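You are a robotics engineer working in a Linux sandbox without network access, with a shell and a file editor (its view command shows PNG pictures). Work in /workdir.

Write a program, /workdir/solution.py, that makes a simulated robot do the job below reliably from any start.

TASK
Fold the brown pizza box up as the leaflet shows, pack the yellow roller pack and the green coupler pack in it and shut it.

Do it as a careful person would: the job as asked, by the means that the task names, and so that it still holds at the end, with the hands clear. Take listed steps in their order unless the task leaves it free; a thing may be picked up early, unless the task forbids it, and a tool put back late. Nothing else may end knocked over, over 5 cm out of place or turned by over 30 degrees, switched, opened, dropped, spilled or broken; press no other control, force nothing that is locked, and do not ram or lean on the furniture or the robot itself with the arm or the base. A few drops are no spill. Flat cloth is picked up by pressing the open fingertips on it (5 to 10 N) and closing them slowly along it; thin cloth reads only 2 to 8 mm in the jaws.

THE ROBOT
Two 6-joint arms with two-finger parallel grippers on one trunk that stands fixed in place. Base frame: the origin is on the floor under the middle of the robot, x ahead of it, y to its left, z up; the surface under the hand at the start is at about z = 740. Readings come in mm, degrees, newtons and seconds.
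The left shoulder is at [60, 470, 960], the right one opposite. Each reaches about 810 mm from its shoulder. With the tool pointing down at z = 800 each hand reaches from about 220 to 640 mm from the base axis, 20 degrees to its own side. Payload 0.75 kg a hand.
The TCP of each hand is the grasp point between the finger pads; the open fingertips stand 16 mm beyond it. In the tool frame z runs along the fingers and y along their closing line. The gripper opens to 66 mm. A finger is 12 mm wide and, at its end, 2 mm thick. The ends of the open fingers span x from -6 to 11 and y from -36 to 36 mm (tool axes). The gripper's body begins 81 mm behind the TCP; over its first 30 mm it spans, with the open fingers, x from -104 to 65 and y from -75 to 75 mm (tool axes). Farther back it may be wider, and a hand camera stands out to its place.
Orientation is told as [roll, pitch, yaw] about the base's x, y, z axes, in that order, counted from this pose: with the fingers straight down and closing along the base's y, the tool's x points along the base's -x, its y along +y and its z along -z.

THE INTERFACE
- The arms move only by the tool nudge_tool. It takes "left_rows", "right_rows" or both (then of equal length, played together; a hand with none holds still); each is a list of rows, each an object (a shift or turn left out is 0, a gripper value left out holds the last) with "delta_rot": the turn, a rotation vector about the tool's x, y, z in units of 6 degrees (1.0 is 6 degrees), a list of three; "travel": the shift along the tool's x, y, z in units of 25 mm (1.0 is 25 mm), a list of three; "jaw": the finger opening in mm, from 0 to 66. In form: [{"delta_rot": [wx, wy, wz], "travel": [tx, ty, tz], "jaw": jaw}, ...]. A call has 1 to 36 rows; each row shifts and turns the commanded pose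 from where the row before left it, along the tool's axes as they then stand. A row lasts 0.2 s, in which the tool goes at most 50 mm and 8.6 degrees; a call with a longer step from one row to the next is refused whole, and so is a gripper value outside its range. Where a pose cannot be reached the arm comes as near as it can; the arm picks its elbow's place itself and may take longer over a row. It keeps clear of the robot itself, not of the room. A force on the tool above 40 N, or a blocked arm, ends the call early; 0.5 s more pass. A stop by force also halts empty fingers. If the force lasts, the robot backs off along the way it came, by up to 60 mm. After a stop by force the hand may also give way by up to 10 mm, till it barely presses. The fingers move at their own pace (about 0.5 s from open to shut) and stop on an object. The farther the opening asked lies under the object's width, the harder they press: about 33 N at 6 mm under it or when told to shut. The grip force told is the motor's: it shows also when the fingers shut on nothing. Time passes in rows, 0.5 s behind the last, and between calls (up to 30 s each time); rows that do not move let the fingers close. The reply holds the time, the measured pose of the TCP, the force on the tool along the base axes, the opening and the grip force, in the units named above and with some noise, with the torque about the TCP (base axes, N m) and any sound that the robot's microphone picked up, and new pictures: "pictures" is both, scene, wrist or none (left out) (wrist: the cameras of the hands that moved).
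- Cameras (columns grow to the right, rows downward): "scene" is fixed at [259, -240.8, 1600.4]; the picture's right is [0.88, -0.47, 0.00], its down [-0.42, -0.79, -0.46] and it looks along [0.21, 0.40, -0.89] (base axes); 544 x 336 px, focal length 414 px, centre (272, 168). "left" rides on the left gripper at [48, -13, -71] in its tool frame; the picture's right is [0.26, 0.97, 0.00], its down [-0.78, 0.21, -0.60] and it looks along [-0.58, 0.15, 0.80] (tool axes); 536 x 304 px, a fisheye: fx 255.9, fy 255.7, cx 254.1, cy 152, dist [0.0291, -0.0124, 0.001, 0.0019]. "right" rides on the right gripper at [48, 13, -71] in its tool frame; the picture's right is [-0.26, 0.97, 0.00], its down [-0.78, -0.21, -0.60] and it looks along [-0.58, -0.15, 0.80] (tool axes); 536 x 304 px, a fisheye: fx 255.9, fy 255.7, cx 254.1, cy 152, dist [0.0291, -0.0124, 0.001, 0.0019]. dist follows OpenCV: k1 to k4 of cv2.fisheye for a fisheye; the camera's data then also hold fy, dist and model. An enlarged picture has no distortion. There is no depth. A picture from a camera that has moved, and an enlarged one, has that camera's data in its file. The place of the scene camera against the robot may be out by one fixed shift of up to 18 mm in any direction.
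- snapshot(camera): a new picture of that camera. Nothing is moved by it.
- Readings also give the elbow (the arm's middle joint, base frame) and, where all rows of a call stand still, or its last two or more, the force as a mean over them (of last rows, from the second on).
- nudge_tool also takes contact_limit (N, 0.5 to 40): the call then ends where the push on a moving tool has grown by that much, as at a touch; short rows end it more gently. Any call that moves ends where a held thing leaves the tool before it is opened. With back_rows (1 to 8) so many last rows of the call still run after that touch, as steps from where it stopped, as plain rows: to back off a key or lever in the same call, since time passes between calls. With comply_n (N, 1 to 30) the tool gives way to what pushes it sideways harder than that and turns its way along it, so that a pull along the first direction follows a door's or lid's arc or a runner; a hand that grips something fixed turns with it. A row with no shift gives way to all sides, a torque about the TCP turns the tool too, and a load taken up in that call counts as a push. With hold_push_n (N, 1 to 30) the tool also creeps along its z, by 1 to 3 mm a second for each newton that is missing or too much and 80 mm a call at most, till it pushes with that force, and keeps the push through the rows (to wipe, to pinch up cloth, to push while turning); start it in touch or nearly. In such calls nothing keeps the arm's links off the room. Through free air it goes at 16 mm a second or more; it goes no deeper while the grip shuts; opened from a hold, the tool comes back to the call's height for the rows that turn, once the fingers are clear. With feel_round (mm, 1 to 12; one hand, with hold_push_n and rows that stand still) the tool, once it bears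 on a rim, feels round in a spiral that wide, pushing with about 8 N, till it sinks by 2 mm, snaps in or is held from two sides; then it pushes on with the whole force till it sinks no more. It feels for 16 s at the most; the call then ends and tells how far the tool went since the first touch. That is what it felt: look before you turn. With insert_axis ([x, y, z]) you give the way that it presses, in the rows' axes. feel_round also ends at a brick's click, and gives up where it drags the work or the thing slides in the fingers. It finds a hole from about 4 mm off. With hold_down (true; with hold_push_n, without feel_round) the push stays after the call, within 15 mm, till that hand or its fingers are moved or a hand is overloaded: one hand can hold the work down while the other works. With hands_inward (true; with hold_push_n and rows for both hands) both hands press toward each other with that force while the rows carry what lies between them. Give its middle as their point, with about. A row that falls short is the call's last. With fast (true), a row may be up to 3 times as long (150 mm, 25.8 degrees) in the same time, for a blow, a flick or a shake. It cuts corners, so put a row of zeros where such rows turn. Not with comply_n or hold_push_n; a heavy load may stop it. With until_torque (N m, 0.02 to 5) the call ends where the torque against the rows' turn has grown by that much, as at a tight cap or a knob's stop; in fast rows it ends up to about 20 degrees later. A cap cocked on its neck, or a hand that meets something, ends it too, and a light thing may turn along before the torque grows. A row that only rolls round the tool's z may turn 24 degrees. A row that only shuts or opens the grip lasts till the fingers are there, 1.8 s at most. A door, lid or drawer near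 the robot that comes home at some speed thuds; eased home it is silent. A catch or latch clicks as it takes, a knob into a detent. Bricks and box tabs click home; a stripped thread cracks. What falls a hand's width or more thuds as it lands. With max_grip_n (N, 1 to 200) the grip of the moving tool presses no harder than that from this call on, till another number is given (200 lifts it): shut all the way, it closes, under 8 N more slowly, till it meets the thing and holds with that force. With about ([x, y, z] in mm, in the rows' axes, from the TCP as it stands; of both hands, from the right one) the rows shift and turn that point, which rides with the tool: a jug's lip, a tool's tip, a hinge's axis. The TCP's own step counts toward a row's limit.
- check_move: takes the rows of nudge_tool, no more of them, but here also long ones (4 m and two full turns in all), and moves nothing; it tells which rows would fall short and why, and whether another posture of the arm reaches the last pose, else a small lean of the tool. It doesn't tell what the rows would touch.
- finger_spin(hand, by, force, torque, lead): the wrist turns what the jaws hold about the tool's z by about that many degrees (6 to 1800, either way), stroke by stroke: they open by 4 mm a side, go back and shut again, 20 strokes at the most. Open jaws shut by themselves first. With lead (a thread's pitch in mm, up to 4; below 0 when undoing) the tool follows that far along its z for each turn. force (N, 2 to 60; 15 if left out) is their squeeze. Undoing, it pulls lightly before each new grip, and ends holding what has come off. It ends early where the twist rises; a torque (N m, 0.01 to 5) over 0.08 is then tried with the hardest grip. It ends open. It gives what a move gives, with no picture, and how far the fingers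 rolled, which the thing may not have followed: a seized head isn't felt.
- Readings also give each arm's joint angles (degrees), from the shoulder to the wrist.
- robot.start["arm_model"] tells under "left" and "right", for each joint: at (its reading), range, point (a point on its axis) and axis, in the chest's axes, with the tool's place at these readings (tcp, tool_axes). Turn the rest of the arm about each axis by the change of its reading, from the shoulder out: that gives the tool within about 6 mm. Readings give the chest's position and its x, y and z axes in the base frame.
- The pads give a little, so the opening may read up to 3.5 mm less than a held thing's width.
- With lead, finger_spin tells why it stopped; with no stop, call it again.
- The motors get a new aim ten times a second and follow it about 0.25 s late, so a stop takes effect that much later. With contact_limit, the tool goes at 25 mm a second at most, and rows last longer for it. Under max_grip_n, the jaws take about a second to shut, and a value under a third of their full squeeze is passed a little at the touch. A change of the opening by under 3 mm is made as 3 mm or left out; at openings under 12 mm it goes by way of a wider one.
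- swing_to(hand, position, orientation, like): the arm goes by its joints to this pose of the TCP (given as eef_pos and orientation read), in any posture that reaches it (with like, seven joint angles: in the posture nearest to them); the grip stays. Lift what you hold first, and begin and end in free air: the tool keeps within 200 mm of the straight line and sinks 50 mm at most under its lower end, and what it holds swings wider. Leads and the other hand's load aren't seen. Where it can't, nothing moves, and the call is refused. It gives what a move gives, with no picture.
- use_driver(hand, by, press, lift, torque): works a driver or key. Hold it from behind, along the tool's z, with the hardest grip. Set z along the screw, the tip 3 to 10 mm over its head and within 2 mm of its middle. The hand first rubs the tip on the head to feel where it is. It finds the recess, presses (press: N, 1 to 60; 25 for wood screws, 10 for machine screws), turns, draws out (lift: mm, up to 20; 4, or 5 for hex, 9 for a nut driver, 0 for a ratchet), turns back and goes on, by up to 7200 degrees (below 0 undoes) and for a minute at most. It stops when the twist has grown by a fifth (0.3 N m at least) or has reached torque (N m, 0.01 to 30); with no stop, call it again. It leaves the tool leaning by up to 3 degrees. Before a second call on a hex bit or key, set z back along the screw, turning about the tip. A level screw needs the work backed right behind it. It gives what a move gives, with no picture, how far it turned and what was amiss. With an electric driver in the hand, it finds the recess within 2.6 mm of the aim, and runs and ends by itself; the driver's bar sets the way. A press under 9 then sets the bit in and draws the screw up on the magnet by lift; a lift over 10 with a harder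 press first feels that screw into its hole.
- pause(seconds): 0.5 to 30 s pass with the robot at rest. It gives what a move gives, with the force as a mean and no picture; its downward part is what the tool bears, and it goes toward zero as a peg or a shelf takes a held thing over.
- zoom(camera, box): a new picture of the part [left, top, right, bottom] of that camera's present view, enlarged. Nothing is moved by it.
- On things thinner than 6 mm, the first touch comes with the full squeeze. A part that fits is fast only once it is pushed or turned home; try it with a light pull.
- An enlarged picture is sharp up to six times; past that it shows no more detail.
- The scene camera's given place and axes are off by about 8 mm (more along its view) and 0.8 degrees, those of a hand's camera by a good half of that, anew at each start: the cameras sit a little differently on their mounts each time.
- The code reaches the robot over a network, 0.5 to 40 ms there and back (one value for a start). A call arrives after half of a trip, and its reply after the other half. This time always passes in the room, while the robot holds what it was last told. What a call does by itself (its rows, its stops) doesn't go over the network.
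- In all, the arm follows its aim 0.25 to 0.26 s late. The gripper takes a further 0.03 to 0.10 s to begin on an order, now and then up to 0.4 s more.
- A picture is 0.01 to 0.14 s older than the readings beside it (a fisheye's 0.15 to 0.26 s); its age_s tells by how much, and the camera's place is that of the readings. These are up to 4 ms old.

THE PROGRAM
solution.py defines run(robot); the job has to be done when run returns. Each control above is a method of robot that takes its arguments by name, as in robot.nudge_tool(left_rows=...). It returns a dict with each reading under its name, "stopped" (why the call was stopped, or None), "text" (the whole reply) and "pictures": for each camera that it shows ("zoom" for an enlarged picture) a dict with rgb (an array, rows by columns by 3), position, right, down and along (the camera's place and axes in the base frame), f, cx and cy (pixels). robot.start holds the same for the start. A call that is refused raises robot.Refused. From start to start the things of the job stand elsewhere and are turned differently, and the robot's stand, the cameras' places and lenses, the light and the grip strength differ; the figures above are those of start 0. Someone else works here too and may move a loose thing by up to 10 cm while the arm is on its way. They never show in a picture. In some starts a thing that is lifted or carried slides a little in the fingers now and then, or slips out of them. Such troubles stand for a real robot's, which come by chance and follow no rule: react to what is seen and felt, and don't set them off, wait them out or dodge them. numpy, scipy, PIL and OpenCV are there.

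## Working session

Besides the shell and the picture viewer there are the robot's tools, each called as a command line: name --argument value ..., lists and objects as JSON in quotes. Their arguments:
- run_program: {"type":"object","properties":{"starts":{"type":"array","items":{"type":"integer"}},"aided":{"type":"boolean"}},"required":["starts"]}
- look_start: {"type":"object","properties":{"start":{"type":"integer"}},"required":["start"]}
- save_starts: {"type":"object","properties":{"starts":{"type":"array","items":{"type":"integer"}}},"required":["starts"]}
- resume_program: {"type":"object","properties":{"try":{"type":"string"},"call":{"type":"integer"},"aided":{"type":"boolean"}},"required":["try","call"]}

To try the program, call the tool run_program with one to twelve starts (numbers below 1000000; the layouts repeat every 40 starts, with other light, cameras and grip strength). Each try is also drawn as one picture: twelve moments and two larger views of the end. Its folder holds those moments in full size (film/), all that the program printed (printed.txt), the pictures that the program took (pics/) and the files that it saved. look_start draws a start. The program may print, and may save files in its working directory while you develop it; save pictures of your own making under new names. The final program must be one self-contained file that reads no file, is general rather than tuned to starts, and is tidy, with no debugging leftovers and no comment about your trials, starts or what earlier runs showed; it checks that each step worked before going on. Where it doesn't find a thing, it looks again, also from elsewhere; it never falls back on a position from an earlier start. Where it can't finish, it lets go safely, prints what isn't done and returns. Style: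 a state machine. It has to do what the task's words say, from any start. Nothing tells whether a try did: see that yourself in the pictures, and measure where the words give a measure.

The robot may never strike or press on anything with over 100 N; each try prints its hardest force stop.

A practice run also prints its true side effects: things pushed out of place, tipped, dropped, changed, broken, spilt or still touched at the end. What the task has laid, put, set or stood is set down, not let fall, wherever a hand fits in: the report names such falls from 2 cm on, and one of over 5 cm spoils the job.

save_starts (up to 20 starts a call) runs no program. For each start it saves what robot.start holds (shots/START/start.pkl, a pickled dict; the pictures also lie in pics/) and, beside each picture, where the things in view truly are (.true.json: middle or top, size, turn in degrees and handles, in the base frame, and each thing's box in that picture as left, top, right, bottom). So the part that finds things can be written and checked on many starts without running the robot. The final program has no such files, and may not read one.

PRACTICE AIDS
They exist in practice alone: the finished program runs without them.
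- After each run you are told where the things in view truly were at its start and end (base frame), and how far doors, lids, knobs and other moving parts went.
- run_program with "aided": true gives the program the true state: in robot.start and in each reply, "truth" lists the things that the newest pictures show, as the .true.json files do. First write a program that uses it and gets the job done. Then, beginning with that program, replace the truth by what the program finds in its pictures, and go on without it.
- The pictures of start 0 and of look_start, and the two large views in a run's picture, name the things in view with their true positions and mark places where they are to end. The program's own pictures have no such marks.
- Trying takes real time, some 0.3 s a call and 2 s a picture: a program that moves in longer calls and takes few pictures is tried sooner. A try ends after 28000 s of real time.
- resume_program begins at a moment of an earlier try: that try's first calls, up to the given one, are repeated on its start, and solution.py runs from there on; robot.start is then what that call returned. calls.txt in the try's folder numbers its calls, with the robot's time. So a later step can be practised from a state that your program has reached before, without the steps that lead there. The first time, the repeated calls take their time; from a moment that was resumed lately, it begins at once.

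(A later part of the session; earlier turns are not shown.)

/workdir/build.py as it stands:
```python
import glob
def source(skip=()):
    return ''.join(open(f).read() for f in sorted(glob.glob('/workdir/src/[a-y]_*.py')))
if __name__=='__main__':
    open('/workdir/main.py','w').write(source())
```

View /workdir/view/m.png

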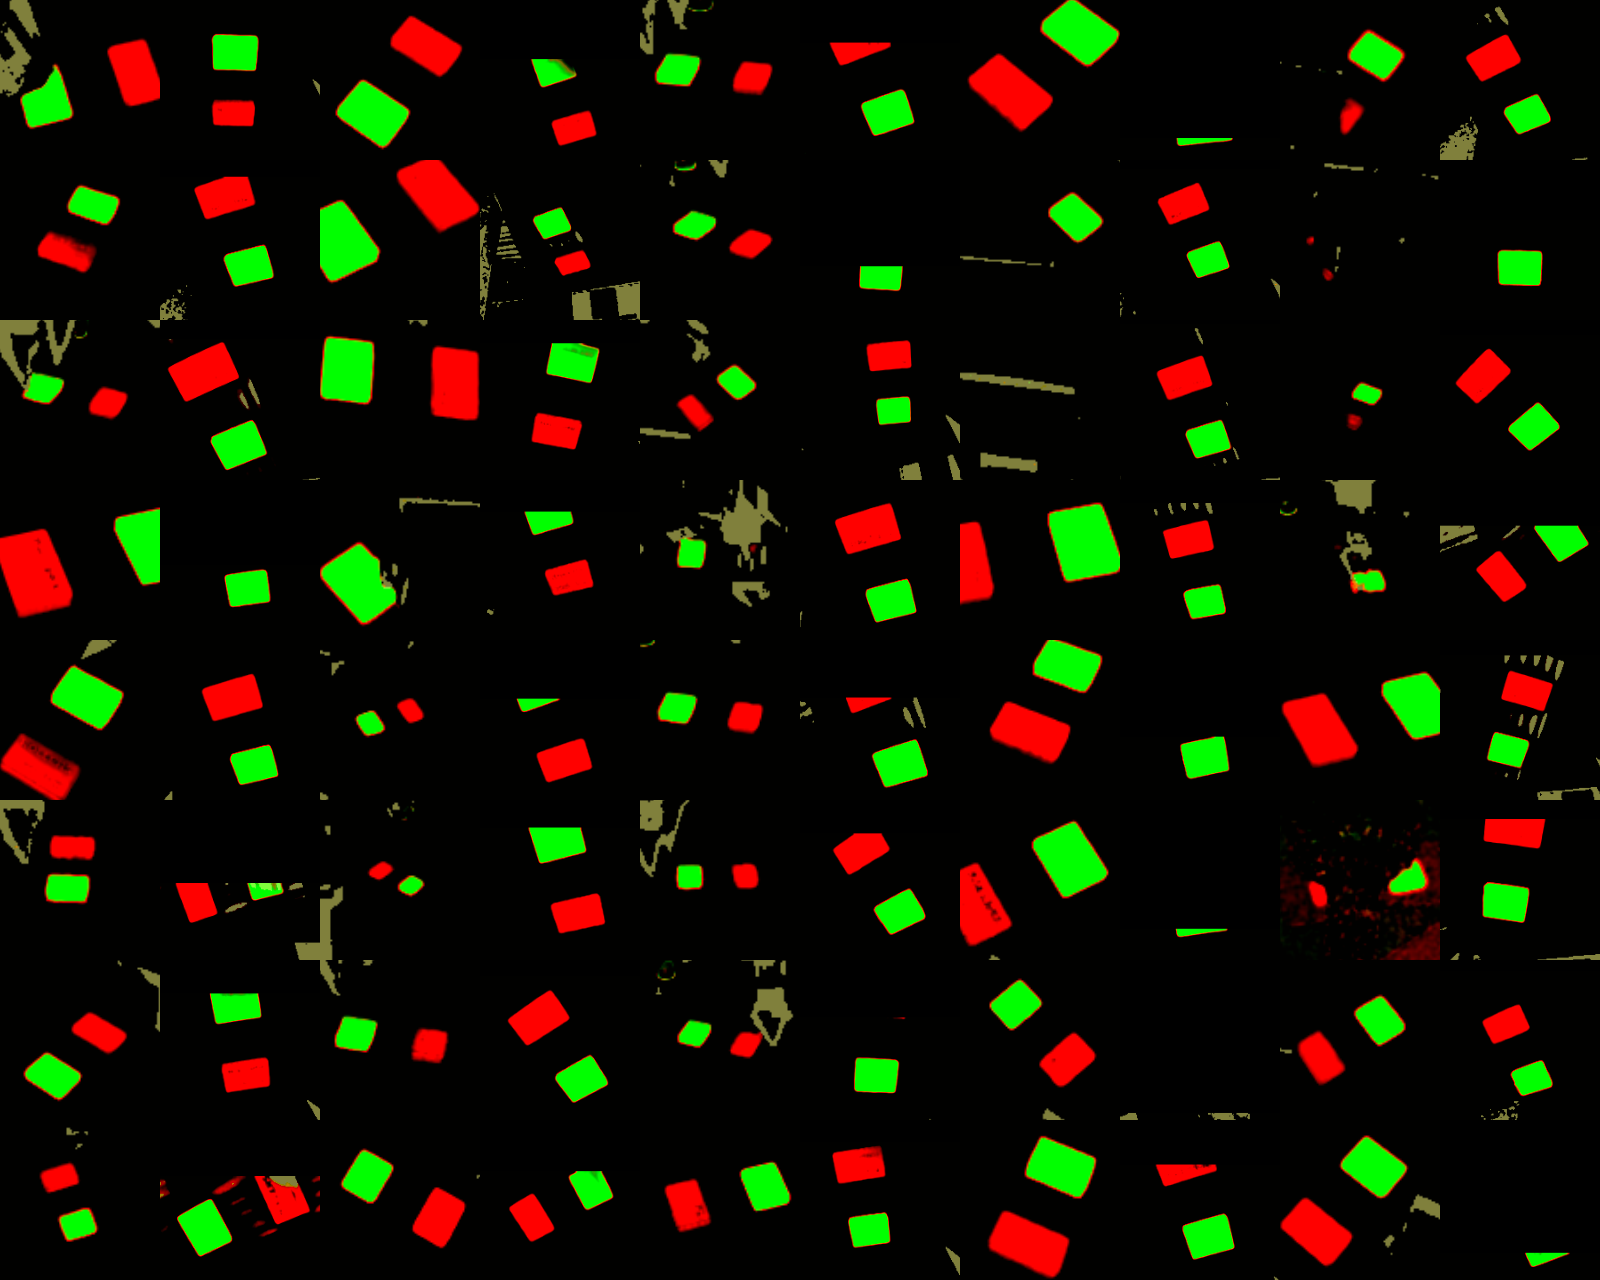

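```bash
cd /workdir; ls; wc -l src/*; cat lab.py; cat solution.py
```

```text
__pycache__
build.py
cal6.pkl
cal6b.pkl
dev.py
ed.py
fitlib.py
kin.py
lab.py
log.txt
main.py
mont.py
o1.txt
o_all.txt
pics
rooms.pkl
runs
shots
solution.py
src
src_ctx8
src_ctx9
src_old
start0
steps.py
steps_old.py
t1.py
t10.py
t11.py
t12.py
t13.py
t14.py
t15.py
t16.py
t17.py
t18.py
t19.py
t2.py
t20.py
t21.py
t22.py
t23.py
t24.py
t24b.py
t3.py
t4.py
t5.py
t6.py
t7.py
t8.py
t9.py
top.txt
util.py
view
    94 src/a_geom.py
   294 src/b_arm.py
   191 src/c_card.py
   270 src/d_see.py
   222 src/e_sight.py
   461 src/f_moves.py
    88 src/g_room.py
   160 src/h_plan.py
   333 src/i_hands.py
   147 src/j_job.py
  2260 total
"""development wrapper: logging, truth, checkpoints"""
import sys, os, pickle, time, traceback, glob, gzip
sys.path.insert(0,'/workdir')
import numpy as np, cv2
import build
open('/workdir/main.py','w').write(build.source()) if open('/workdir/main.py').read()!=build.source() else None
import main as M
from main import *
np.set_printoptions(precision=1,suppress=True,linewidth=220)
F=None; OPT=dict(peek=False,override=True,stop=None,verbose=True)
def log(*a):
    global F
    if F is None: F=open('log.txt','w')
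    print(*[round(float(x),1) if isinstance(x,(float,np.floating)) else x for x in a],file=F,flush=True)
def short(n):
    n=n.replace('brown pizza box','').strip().replace('left','near').replace('right','far').replace(' side',' wall').replace('lid wing','wing')
    return {'':'box','front wall':'front','wall top':'top','inner wall':'inner','back wall':'back','lid flap':'flap'}.get(n,n)
def abbr(k): return ''.join(w[0] for w in k.split()).upper()+('g' if 'wing' in k else '') if ' ' in k else k
class Spy:
    def __init__(s,robot,n=0):
        s.r=robot; s.start=robot.start; s.Refused=robot.Refused; s.n=n; s.T={}; s.fresh={}; s.time=robot.start.get('time',0); s.note(robot.start); s.t0=time.time()
    def note(s,r):
        if r.get('truth'):
            s.fresh={short(t['name']):t for t in r['truth']}; s.T.update(s.fresh)
            for k in s.fresh: s.T[k]['seen']=s.n
        s.time=r.get('time',s.time)
    def __getattr__(s,name):
        f=getattr(s.r,name)
        def g(**k):
            r=f(**k); s.n+=1; s.note(r)
            extra=[l for l in r['text'].split('\n') if l and not l.startswith(('left_','right_','chest','time','left joints','right joints','stops so far'))]
            if extra and name not in('zoom','snapshot'): log('  !',s.n,name,' | '.join(extra)[:260])
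            return r
        return g
    def box(s):
        b=M.Box(); t=s.T['box']; nom={'near wall':(-91.5,0),'far wall':(91.5,0),'back':(0,81.6),'front':(0,-81.6)}
        nm=[k for k in nom if k in s.T and s.T[k]['seen']>=t['seen']-2]
        A=np.array([(0,0)]+[nom[k] for k in nm],float); B=np.array([t['centre'][:2]]+[s.T[k]['pivot'][:2] for k in nm])
        yaw=np.angle(np.sum(((B-B.mean(0))@[1,1j])*((A-A.mean(0))@[1,1j]).conj()))/M.RAD if len(nm)>1 else t['yaw']
        b.values[:2]=B.mean(0)-M.turn(M.Z,yaw)[:2,:2]@A.mean(0); b.values[2]=yaw
        for k in M.CREASES:
            if k in s.T: b.values[b.NAMES.index(k)]=s.T[k]['now']
        return b
    def angles(s,names=None): return ' '.join(f"{abbr(k)}={s.T[k]['now']:.0f}{'?'*(s.T[k]['seen']<s.n-3)}" for k in names or M.CREASES if k in s.T and (names or abs(s.T[k]['now'])>1.5))+(f" tilt={s.T['box']['tilt']}" if s.T.get('box',{}).get('tilt') else '')
def slim(view):
    v=M.View.__new__(M.View); v.__dict__.update({k:x for k,x in view.__dict__.items() if k in('lens','told','pose','doubt')}); v.png=cv2.imencode('.png',view.rgb.astype(np.uint8))[1]; v.mask=np.packbits(view.usable>0.5); return v
def fat(v):
    rgb=cv2.imdecode(v.png,1); w=M.View(dict(rgb=rgb,position=v.told[:3,3],right=v.told[:3,0],down=v.told[:3,1],along=v.told[:3,2],**v.lens)); w.pose,w.doubt=v.pose,v.doubt
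    w.usable=np.unpackbits(v.mask)[:w.warmth.size].reshape(w.warmth.shape).astype(np.float32); return w
def mark(job):
    spy=job.link.robot; job.link.robot=None; st=job.link.state; job.link.state={k:v for k,v in st.items() if k!='pictures'}; tries=job.tries; job.tries=M.Counter()
    pickle.dump(dict(job=job,n=spy.n,T=spy.T),gzip.open(f'mark_{spy.n}.pkl','wb',1))
    job.link.robot=spy; job.link.state=st; job.tries=tries
def loadmark(run,n): return pickle.load(gzip.open(glob.glob(f'/workdir/runs/{run}*/mark_{n}.pkl')[0],'rb'))
def restore(robot,run,n):
    d=loadmark(run,n); job=d['job']; spy=Spy(robot,d['n']); spy.T={**d['T'],**spy.T}; job.link.robot=spy; job.link.arms=job.arms
    if 'left_eef_pos' in robot.start: job.link.state=robot.start
    job.box=M.Box(job.box.values); return job
def overlay(view,things,name=None):
    im=np.ascontiguousarray(view.rgb[...,::-1].astype(np.uint8)); im[view.usable<0.5,2]=90
    for thing,c in zip(things if isinstance(things,list) else [things],((255,80,0),(0,0,255))):
        for o in thing.outlines(): cv2.polylines(im,[np.round(np.clip(view.project(o)-0.5,-2000,2000)*16).astype(np.int32)],True,c,1,cv2.LINE_AA,4)
    if name: cv2.imwrite(name+'.png',im)
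    return im
def guard(f,*a):
    try: f(*a)
    except Exception: log(traceback.format_exc()); print('FAILED',traceback.format_exc()[-300:])
def describe(m):
    p=m.keys[1][0]; return f"{type(m).__name__} {','.join(map(abbr,m.creases))} tip{apply(p,tip()).round().astype(int)} z{(p[:3,2]*10).round().astype(int)} y{(p[:3,1]*10).round().astype(int)}"
class Stop(BaseException): pass
WATCH=[None]
def note(tag,job,*a):
    if tag=='plan':
        b=a[0]
        if len(b)>1: WATCH[0]=list(dict.fromkeys(tuple(b[3].creases)+tuple(t for t in b[3].touches if t in CREASES)+(('back','lid') if 'lid' in b[3].touches or 'flap' in b[3].touches else ())))
        log('plan',b[0],*([b[1],b[2].name,describe(b[3]),'crowd',b[3].crowding,'hold',describe(b[4])[5:] if b[4] else None] if len(b)>1 else [])); return
    if tag=='route':
        best=max(t[0] for t in a[1])
        if best<min(a[0],8): log('  tight route',job.name,a[0],[round(t[0]) for t in a[1]])
        return
    spy=job.link.robot; aided='box' in spy.T
    if tag=='state':
        name=a[0][1].__name__; log('==',spy.n,name,*map(abbr,a[0][2:]),'t',round(spy.time),round(time.time()-spy.t0))
        if job.planner: mark(job)
        if OPT['stop'] and OPT['stop'](job,name): raise Stop
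    elif tag=='trouble': log('TROUBLE',a[0])
    elif tag=='prepared':
        log('prepared',job.box.place,'err',job.box.place-spy.box().place if aided else '',a[0],a[1]); pickle.dump((job.box.values,[slim(v) for s in a[2].values() for _,v in s]),open('survey.pkl','wb'))
    elif tag=='look':
        views,fit,before,outcome,creases,reach=a; n0=spy.n-3
        for k in creases if aided else ():
            if k not in spy.T or spy.T[k]['seen']<=n0:
                b=spy.box().folded({c:job.box[c] for c in creases}); job.sight.close_up('scene',b.outlines()[list(PANELS).index(k)],4)
        tb=spy.box() if aided else None
        pickle.dump(dict(views=[slim(v) for v in views],before=before.values,outcome=outcome and outcome.values,creases=creases,reach=reach,est=job.box.values,true=tb and tb.values,fresh=[k for k in spy.T if spy.T[k]['seen']>n0]),open(f'look_{spy.n:04d}.pkl','wb'))
        est=' '.join(f"{abbr(k)}={job.box[k]:.0f}±{d:.1f}" for k,d in track.doubts.items() if k in M.CREASES)
        log(' ',spy.n,'look',job.box.place,*(['err',job.box.place-tb.place] if aided else []),'fit',fit,est,*(['|',' '.join(f"{abbr(k)}={tb[k]:.0f}{'?'*(spy.T.get(k,{}).get('seen',0)<=n0)}" for k in creases)] if aided and creases else []))
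        if aided and OPT['override']:
            bad=[k for k in creases if abs(job.box[k]-tb[k])>6 and spy.T.get(k,{}).get('seen',0)>n0]
            if bad or job.box.distance(tb)>12: log('OVERRIDE',bad); job.box=Box(np.r_[tb.place if job.box.distance(tb)>8 else job.box.place,job.box.folded({k:tb[k] for k in bad}).values[3:]])
    elif tag=='shift': log('shift',a[0].name,describe(a[1]),a[2][0],'->',a[2][-1])
    elif tag in('search','inspect'):
        t=spy.T.get(a[0].name); log(' ',spy.n,tag,a[0].place,round(a[1],2),*([t['centre'],t['yaw'],t['foot_top_z'][0],t['tilt']] if t else []))
        pickle.dump(dict(views=[slim(v) for v in a[2]],name=a[0].name,est=a[0].place,true=t,greys=job.sight.greys),open(f'{tag}_{spy.n:04d}.pkl','wb'))
    else:
        arm=a[0]; P=M.invert(job.box.frame())@arm.pose(); rest=list(a[1:])
        if rest and isinstance(rest[0],Move): rest[:2]=[[round(rest[0].keys[rest[1]][2][n]) for n in WATCH[0] or ()]]
        peek=OPT['peek'] is True or OPT['peek'] and tag in OPT['peek']
        if not OPT['verbose'] and not peek and tag in('insist','play','closing') and np.linalg.norm(arm.force())<30: return
        if peek: v=job.sight.close_up('scene',np.vstack([M.apply(arm.pose(),[[0,0,0]]),M.apply(job.box.frame(),[[0,0,0]])]),40); cv2.imwrite(f'pk{spy.n:04d}.png',v.rgb[...,::-1].astype(np.uint8))
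        log('    ',spy.n,tag,arm.name[0],'e',np.round((P-M.invert(job.box.frame())@arm.goal())[:3,3]).astype(int),'g',round(arm.gap(),1),'F',round(np.linalg.norm(arm.force())),*rest,*(['|',spy.angles(WATCH[0])] if peek and aided else []))
M.note=note
def go(robot,run=None,n=None,**opt):
    OPT.update(opt)
    def body():
        job=restore(robot,run,n) if run else Job(Spy(robot))
        try: job.run()
        except Stop: log('stopped')
        log('END',job.link.robot.n,job.link.robot.angles(),'t',round(job.link.robot.time),round(time.time()-job.link.robot.t0))
    guard(body)
import sys; sys.path.insert(0,'/workdir')
from lab import *
def run(robot): go(robot,'069_start6',368,verbose=False,stop=lambda job,name: sum(job.tries.values())>16 or max(job.tries.values())>3)
```

```bash
cd /workdir; cat src/a_geom.py src/b_arm.py
```

```text
"""Fold a pizza box from its flat blank, pack two packs in it and shut the lid.

Units are mm, degrees and newtons; poses are 4 x 4 matrices. The box frame lies on the table under the
middle of the box's floor, with x toward the far side wall and y toward the lid.
"""
from collections import Counter
from contextlib import suppress
from functools import cached_property
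from itertools import product

import cv2
import numpy as np
from scipy.optimize import least_squares
from scipy.spatial import ConvexHull
from scipy.spatial.transform import Rotation

RAD = np.pi / 180
TABLE = 740.0
X, Y, Z = np.eye(3)


class Failure(Exception):
    """Something that ends an attempt at a step."""


# ---------------------------------------------------------------- geometry

def sin(angle):
    return np.sin(angle * RAD)


def cos(angle):
    return np.cos(angle * RAD)


def unit(v):
    return v / (np.linalg.norm(v, axis=-1, keepdims=True) + 1e-12)


def shift(x=0.0, y=0.0, z=0.0):
    pose = np.eye(4)
    pose[:3, 3] = x, y, z
    return pose


def turn(axis, angle):
    """Rotation about a unit axis through the origin."""
    x, y, z = axis
    cross = np.array([[0, -z, y], [z, 0, -x], [-y, x, 0]])
    pose = np.eye(4)
    pose[:3, :3] += sin(angle) * cross + (1 - cos(angle)) * cross @ cross
    return pose


def twist(v):
    """Pose from a shift and a rotation vector."""
    return shift(*v[:3]) @ turn(unit(v[3:]), np.linalg.norm(v[3:]))


def untwist(pose):
    return np.r_[pose[:3, 3], Rotation.from_matrix(pose[:3, :3]).as_rotvec() / RAD]


def invert(pose):
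    return np.linalg.inv(pose)


def apply(pose, points):
    return np.asarray(points, float) @ pose[:3, :3].T + pose[:3, 3]


def blend(a, b, share):
    return a @ twist(share * untwist(invert(a) @ b))


def steps(a, b, size):
    """Values from a to b, both included, at most size apart."""
    return np.linspace(a, b, 1 + max(1, int(np.ceil(abs(b - a) / size))))


def block(xs, ys, zs):
    return np.array(list(product(xs, ys, zs)), float)


def frame_at(x, y, yaw, z=TABLE):
    return shift(x, y, z) @ turn(Z, yaw)


DOWN = np.diag([-1.0, 1.0, -1.0, 1.0])


def leaning(toward, lean, yaw):
    """A tool that points down, yawed, with its top leant toward a compass direction."""
    return turn((-sin(toward), cos(toward), 0), lean) @ turn(Z, yaw) @ DOWN


# ---------------------------------------------------------------- arms

UPPER_ARM = np.array([59.55, 0.0, 300.0])
FOREARM, HAND = 300.0, 199.7
FLANGE = turn(Y, 90)
LOWEST = np.array([-170, -95, 26, -165, 18, -168])
HIGHEST = np.array([170, 67, 162, 165, 120, 168])
EASY_LOW = np.array([-170, -60, 52, -120, 33, -145])
EASY_HIGH = np.array([170, 60, 140, 120, 105, 145])
STIFFNESS = np.array([130, 265, 227, 30, 37, 10]) * RAD * 1000    # N mm for a degree
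PLAY = np.array([0.04, 0.18, 0.1, 0.06, 0.05, 0.03])              # how far a link trails its motor
MOST_FELT = 29.0
OPEN = 66.0
TIP_X, TIP_Z, TIP_HALF = 4.2, 16.0, 5.8                           # the fingers' ends in the tool frame


def stretch(q):
    """How far out the wrist is from the shoulder, in metres."""
    return 0.306 * sin(q[1] + 11.2) + 0.3 * sin(q[1] + q[2])


def friction(q):
    """How far each moving joint trails its command."""
    return np.array([0.14, 0.38 + 0.95 * stretch(q), 0.36, 0.21, 0.2, 0.13])


def sag(q):
    return np.array([0, 0.15 + 2.15 * stretch(q), 0.42, 0, 0, 0])


def tip(y=0.0):
    """The middle of a finger's end, y from the tool's axis."""
    return np.array([TIP_X, y, TIP_Z])


def tool_at(point, attitude, y=0.0):
    """The tool pose with this attitude that puts tip(y) at a point."""
    return shift(*point) @ attitude @ shift(*-tip(y))


class Arm:
    """One arm, moved in true joint angles: its calibration, sag, friction and load are fed forward."""

    def __init__(self, link, name):
        self.link, self.name = link, name
        self.side = 1 if name == "right" else -1
        self.shoulder = np.array([60.0, -470.0 * self.side, 960.0])
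        self.offset = np.zeros(6)       # true joint angles less the readings
        self.camera = invert(self.reading()) @ View(link.state["pictures"][name]).told
        self.mount = np.zeros(6)        # twist of the camera from that told place
        self.blind = None               # pixels of the camera that the open fingers hide
        self.trim = np.zeros(6)
        self.drag = np.zeros(6)         # sense of each joint's last motion
        self.load = np.zeros(6)
        self.jaw = OPEN
        self.rest = None                # where the hand waits, and looks at the work from
        self.command, self.known = self.reading(), False        # the commanded pose, and whether it is sure
        self.aim = self.inverse(self.command)

    def chain(self, q):
        """The frames of the six joints and of the tool."""
        s = self.side
        frames = [shift(*self.shoulder) @ turn(Z, s * q[0])]
        for step in (turn(Y, q[1]), shift(*UPPER_ARM) @ turn(Y, q[2] - 90), shift(FOREARM) @ turn(X, s * q[3]),
                     turn(Y, q[4]), turn(X, s * q[5]), shift(HAND) @ FLANGE):
            frames.append(frames[-1] @ step)
        return frames

    def forward(self, q):
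        return self.chain(q)[-1]

    def inverse(self, poses):
        """Joint angles for one or many tool poses; not a number beyond the arm's length."""
        wrist = poses[..., :3, 3] - HAND * poses[..., :3, 2] - self.shoulder
        upper, span = np.linalg.norm(UPPER_ARM), np.linalg.norm(wrist, axis=-1)
        span = np.where((span < upper + FOREARM) & (span > 50), span, np.nan)
        crook = np.arctan2(UPPER_ARM[0], UPPER_ARM[2]) / RAD
        rise = np.arccos((upper ** 2 + span ** 2 - FOREARM ** 2) / (2 * upper * span)) / RAD
        bend = np.arccos((upper ** 2 + FOREARM ** 2 - span ** 2) / (2 * upper * FOREARM)) / RAD
        waist = np.arctan2(wrist[..., 1], wrist[..., 0]) / RAD
        lift = np.arccos(wrist[..., 2] / span) / RAD - rise - crook
        elbow = 180 - bend + crook
        pitch = lift + elbow - 90
        along = np.stack([cos(waist) * cos(pitch), sin(waist) * cos(pitch), -sin(pitch)], axis=-1)
        across = np.stack([-sin(waist), cos(waist), 0 * waist], axis=-1)
        m = np.stack([along, across, np.cross(along, across)], axis=-2) @ poses[..., :3, :3]
        return np.stack([self.side * waist, lift, elbow, self.side * np.arctan2(m[..., 1, 2], -m[..., 2, 2]) / RAD,
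                         np.arccos(np.clip(m[..., 0, 2], -1, 1)) / RAD,
                         self.side * np.arctan2(m[..., 0, 1], -m[..., 0, 0]) / RAD], axis=-1)

    def strain(self, poses):
        """How awkward each series of tool poses is; infinite where the arm cannot go through it."""
        q = self.inverse(poses) - self.offset
        possible = ((q > LOWEST) & (q < HIGHEST)).all(axis=(-2, -1))
        possible &= (abs(np.diff(q, axis=-2)) < 60).all(axis=(-2, -1))
        excess = np.maximum(0, np.maximum(EASY_LOW - q, q - EASY_HIGH)).sum(axis=-1).max(axis=-1)
        return np.where(possible, excess, np.inf)

    def leverage(self, q):
        """The matrix that takes a force and a moment about the TCP to the joints' torques."""
        frames = self.chain(q)
        axes = np.array([f[:3, k] for f, k in zip(frames, (2, 1, 1, 0, 1, 0))])
        axes[[0, 3, 5]] *= self.side
        return np.c_[np.cross(axes, frames[-1][:3, 3] - np.array([f[:3, 3] for f in frames[:6]])), axes]

    def lag(self, at=0.0):
        """From where tip(at) is to where it is aimed."""
        return apply(self.goal(), tip(at)) - apply(self.pose(), tip(at))

    def softness(self, at=0.0):
        """The matrix that takes a force at tip(at) to how far it gives way."""
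        lever = self.goal()[:3, :3] @ tip(at)
        torques = np.c_[np.eye(3), np.cross(lever, np.eye(3))] @ self.leverage(self.aim).T
        return torques / STIFFNESS @ torques.T * RAD

    def reading(self):
        roll, pitch, yaw = self.link.state[self.name + "_orientation"]
        return shift(*self.link.state[self.name + "_eef_pos"]) @ turn(Z, yaw) @ turn(Y, pitch) @ turn(X, roll) @ DOWN

    def joints(self):
        """The true joint angles, from the readings."""
        read = self.inverse(self.reading())
        effort = (self.inverse(self.command) - read + sag(read)) / friction(read)
        return read + self.offset - PLAY * np.clip(effort, -1, 1)

    def pose(self):
        return self.forward(self.joints())

    def eye(self, pose):
        return pose @ self.camera @ twist(self.mount)

    def goal(self):
        return self.forward(self.aim)

    def gap(self):
        return self.link.state[self.name + "_finger_gap"]

    def resting(self):
        return np.linalg.norm((self.goal() - self.rest)[:3, 3]) < 25

    def limbs(self):
        """Points along the arm and the hand, each with how thick they are there."""
        frames = self.chain(self.joints())
        joints, half = [frame[:3, 3] for frame in frames], self.gap() / 2
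        hand = [((-85, 0, -115), (45, 0, -85), 32), ((0, -30, -105), (0, 30, -105), 40), ((0, 0, -110), (0, 0, -220), 45)]
        hand += [((4, s * (half + 2), 10), (0, s * (half + 20), -75), 20) for s in (-1, 1)]
        parts = [(a, b, 48) for a, b in zip(joints[1:4], joints[2:5])]
        parts += [(*apply(frames[-1], ends), radius) for *ends, radius in hand]
        return np.vstack([np.c_[np.linspace(a, b, 10), np.full(10, radius)] for a, b, radius in parts])

    def force(self):
        return np.array(self.link.state[self.name + "_contact_force"])

    def anchor(self, pose):
        """Swing to a pose as it is read, which makes the commanded pose known."""
        angles = Rotation.from_matrix((pose @ DOWN)[:3, :3]).as_euler("xyz", degrees=True)
        self.link.call("swing_to", hand=self.name, position=pose[:3, 3].tolist(), orientation=angles.tolist(),
                       like=list(self.link.state[self.name + "_joint angles"]))
        self.command, self.trim, self.drag, self.load = pose, np.zeros(6), np.zeros(6), np.zeros(6)
        self.aim, self.known = self.joints(), True

    def send(self, targets, **options):
        """Command a list of (joint readings, opening), a row each; steps too long for a row are split."""
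        rows, poses, pose = [], [], self.command
        for q, jaw in targets:
            start, end = pose, self.forward(q)
            step = untwist(invert(start) @ end)
            count = int(max(np.linalg.norm(step[:3]) / 48, np.linalg.norm(step[3:]) / 8.4)) + 1
            for k in range(1, count + 1):
                before, pose = pose, blend(start, end, k / count)
                step = untwist(invert(before) @ pose)
                rows.append({"travel": (step[:3] / 25).tolist(), "delta_rot": (step[3:] / 6).tolist(),
                             "jaw": float(np.clip(jaw, 0, OPEN))})
                poses.append(pose)
        for first in range(0, len(rows), 36):
            reply = self.link.call("nudge_tool", **{self.name + "_rows": rows[first:first + 36]}, **options)
            self.command, self.jaw = poses[first:first + 36][-1], rows[first:first + 36][-1]["jaw"]
            if reply["stopped"]:
                for arm in self.link.arms:
                    arm.slacken()
                raise Failure(f"the {self.name} hand was stopped: {reply['stopped']}")

    def slacken(self):
        """Take the measured pose for the commanded one, as the robot does at a stop."""
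        read = self.inverse(self.reading())
        self.command = self.forward(read - 0.85 * sag(read))
        self.aim, self.load, self.known = self.joints(), np.zeros(6), False

    def feed(self, q):
        """The command for joint angles, eased where friction and load together would read too much force."""
        leverage = self.leverage(q)
        torques = (friction(q) + PLAY) * self.drag * STIFFNESS + leverage @ self.load
        felt = np.linalg.norm(np.linalg.solve(leverage, torques)[:3])
        return q - self.offset + self.trim - sag(q) + torques / STIFFNESS / max(1.0, felt / MOST_FELT)

    def follow(self, path, push=(0, 0, 0), at=0.0, rest=0, **options):
        """Play a list of (true joint angles, opening), pushing at tip(at) with one force, or one for each."""
        if not np.isfinite([q for q, _ in path]).all():
            raise Failure(f"the {self.name} hand cannot reach far enough")
        targets, start = [], self.load
        for k, ((q, jaw), force) in enumerate(zip(path, np.broadcast_to(push, (len(path), 3)))):
            motion = q - self.aim
            if abs(motion).max() > 1e-3:
                self.drag = np.tanh(motion / max(0.02, 0.06 * abs(motion).max()))
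            wrench = np.r_[force, np.cross(self.forward(q)[:3, :3] @ tip(at), force)]
            self.load = start + (wrench - start) * min(1.0, (k + 1) / min(2, len(path)))
            self.aim = q
            targets.append((self.feed(q), jaw))
        self.send(targets + targets[-1:] * rest, **options)

    def move(self, way, mm=10.0, degrees=4.0, push=(0, 0, 0), **options):
        """Go along straight lines through poses, or (pose, opening) pairs, so far in a row."""
        way = way if isinstance(way, list) else [way]
        path, forces, pose, jaw = [], [], self.goal(), self.jaw
        for item, force in zip(way, np.broadcast_to(push, (len(way), 3))):
            end, end_jaw = item if isinstance(item, tuple) else (item, jaw)
            step = untwist(invert(pose) @ end)
            count = int(max(np.linalg.norm(step[:3]) / mm, np.linalg.norm(step[3:]) / degrees) - 1e-3) + 1
            for share in np.arange(1, count + 1) / count:
                path.append((self.inverse(blend(pose, end, share)), jaw + share * (end_jaw - jaw)))
                forces.append(force)
            pose, jaw = end, end_jaw
        self.follow(path, forces, **options)

    def grip(self, jaw, rows=3, **options):
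        self.send([(self.inverse(self.command), jaw)] * rows, **options)

    def settle(self, tolerance=1.0, tries=2):
        """Trim away what is left between the aim and the measured pose, in free air."""
        for _ in range(tries):
            error = self.aim - self.joints()
            miss = untwist(invert(self.pose()) @ self.goal())
            if np.linalg.norm(miss[:3]) < tolerance and np.linalg.norm(miss[3:]) < 0.4 * tolerance:
                return
            sense = np.where(abs(error) > 0.06, np.sign(error), self.drag)
            onward = sense * self.drag > 0.5
            self.trim += np.where(onward | (abs(self.drag) < 0.5), 0.8, 0.5) * error
            self.drag = np.where(onward, sense, 0.8 * sense)
            self.send([(self.feed(self.aim), self.jaw)])

    def touch_down(self, pose, push, at=0.0):
        """Put tip(at) down on the table in a pose; returns the shift from that pose to where it meets the table."""
        self.move(shift(z=10) @ pose, mm=20)
        self.settle()
        self.move([pose] * 3, mm=4, push=np.outer((0, 0.5, 1), -push * Z), at=at, rest=1)
        return shift(z=np.clip(-self.lag(at)[2], -3, 5))

    def raised(self, q, height):
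        """The joints with the tool lifted to a height over the table, drawn in where the arm is too short."""
        pose = self.forward(q)
        if pose[2, 3] >= TABLE + height:
            return q
        pose[2, 3] = TABLE + height
        while not self.inverse(pose)[2] > 24:
            pose[:2, 3] += 3 * unit(self.shoulder[:2] - pose[:2, 3])
        return self.inverse(pose)

    def route(self, start, end, height):
        """Joint angles for each row of a way up to a height, across by the joints and down."""
        up, over = self.raised(start, height), self.raised(end, height)
        path = []
        for a, b, floor in ((start, up, 0), (up, over, height), (over, end, 0)):
            first, last = self.forward(a), self.forward(b)
            count = int(np.ceil(max(abs(b - a).max() / 7.5, np.linalg.norm((last - first)[:3, 3]) / 30) - 1e-3))
            for share in np.arange(1, count + 1) / max(count, 1):
                path.append(self.raised(a + share * (b - a), floor) if floor else self.inverse(blend(first, last, share)))
        return path or [end]

    def travel(self, path, jaw=OPEN):
        self.trim = 0.5 * self.trim
        self.follow([(q, jaw) for q in path], rest=1)

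    def go(self, pose, height):
        self.travel(self.route(self.aim, self.inverse(pose), height))


class Link:
    """The robot's controls and its latest readings."""

    def __init__(self, robot):
        self.robot, self.state, self.clicks = robot, robot.start, 0
        self.arms = [Arm(self, name) for name in ("left", "right")]

    def call(self, control, **arguments):
        try:
            reply = getattr(self.robot, control)(**arguments)
        except self.robot.Refused as refusal:
            raise Failure(f"{control} was refused: {refusal}") from refusal
        self.clicks += reply["text"].count("click")
        if "left_eef_pos" in reply:
            self.state = reply
        return reply
```

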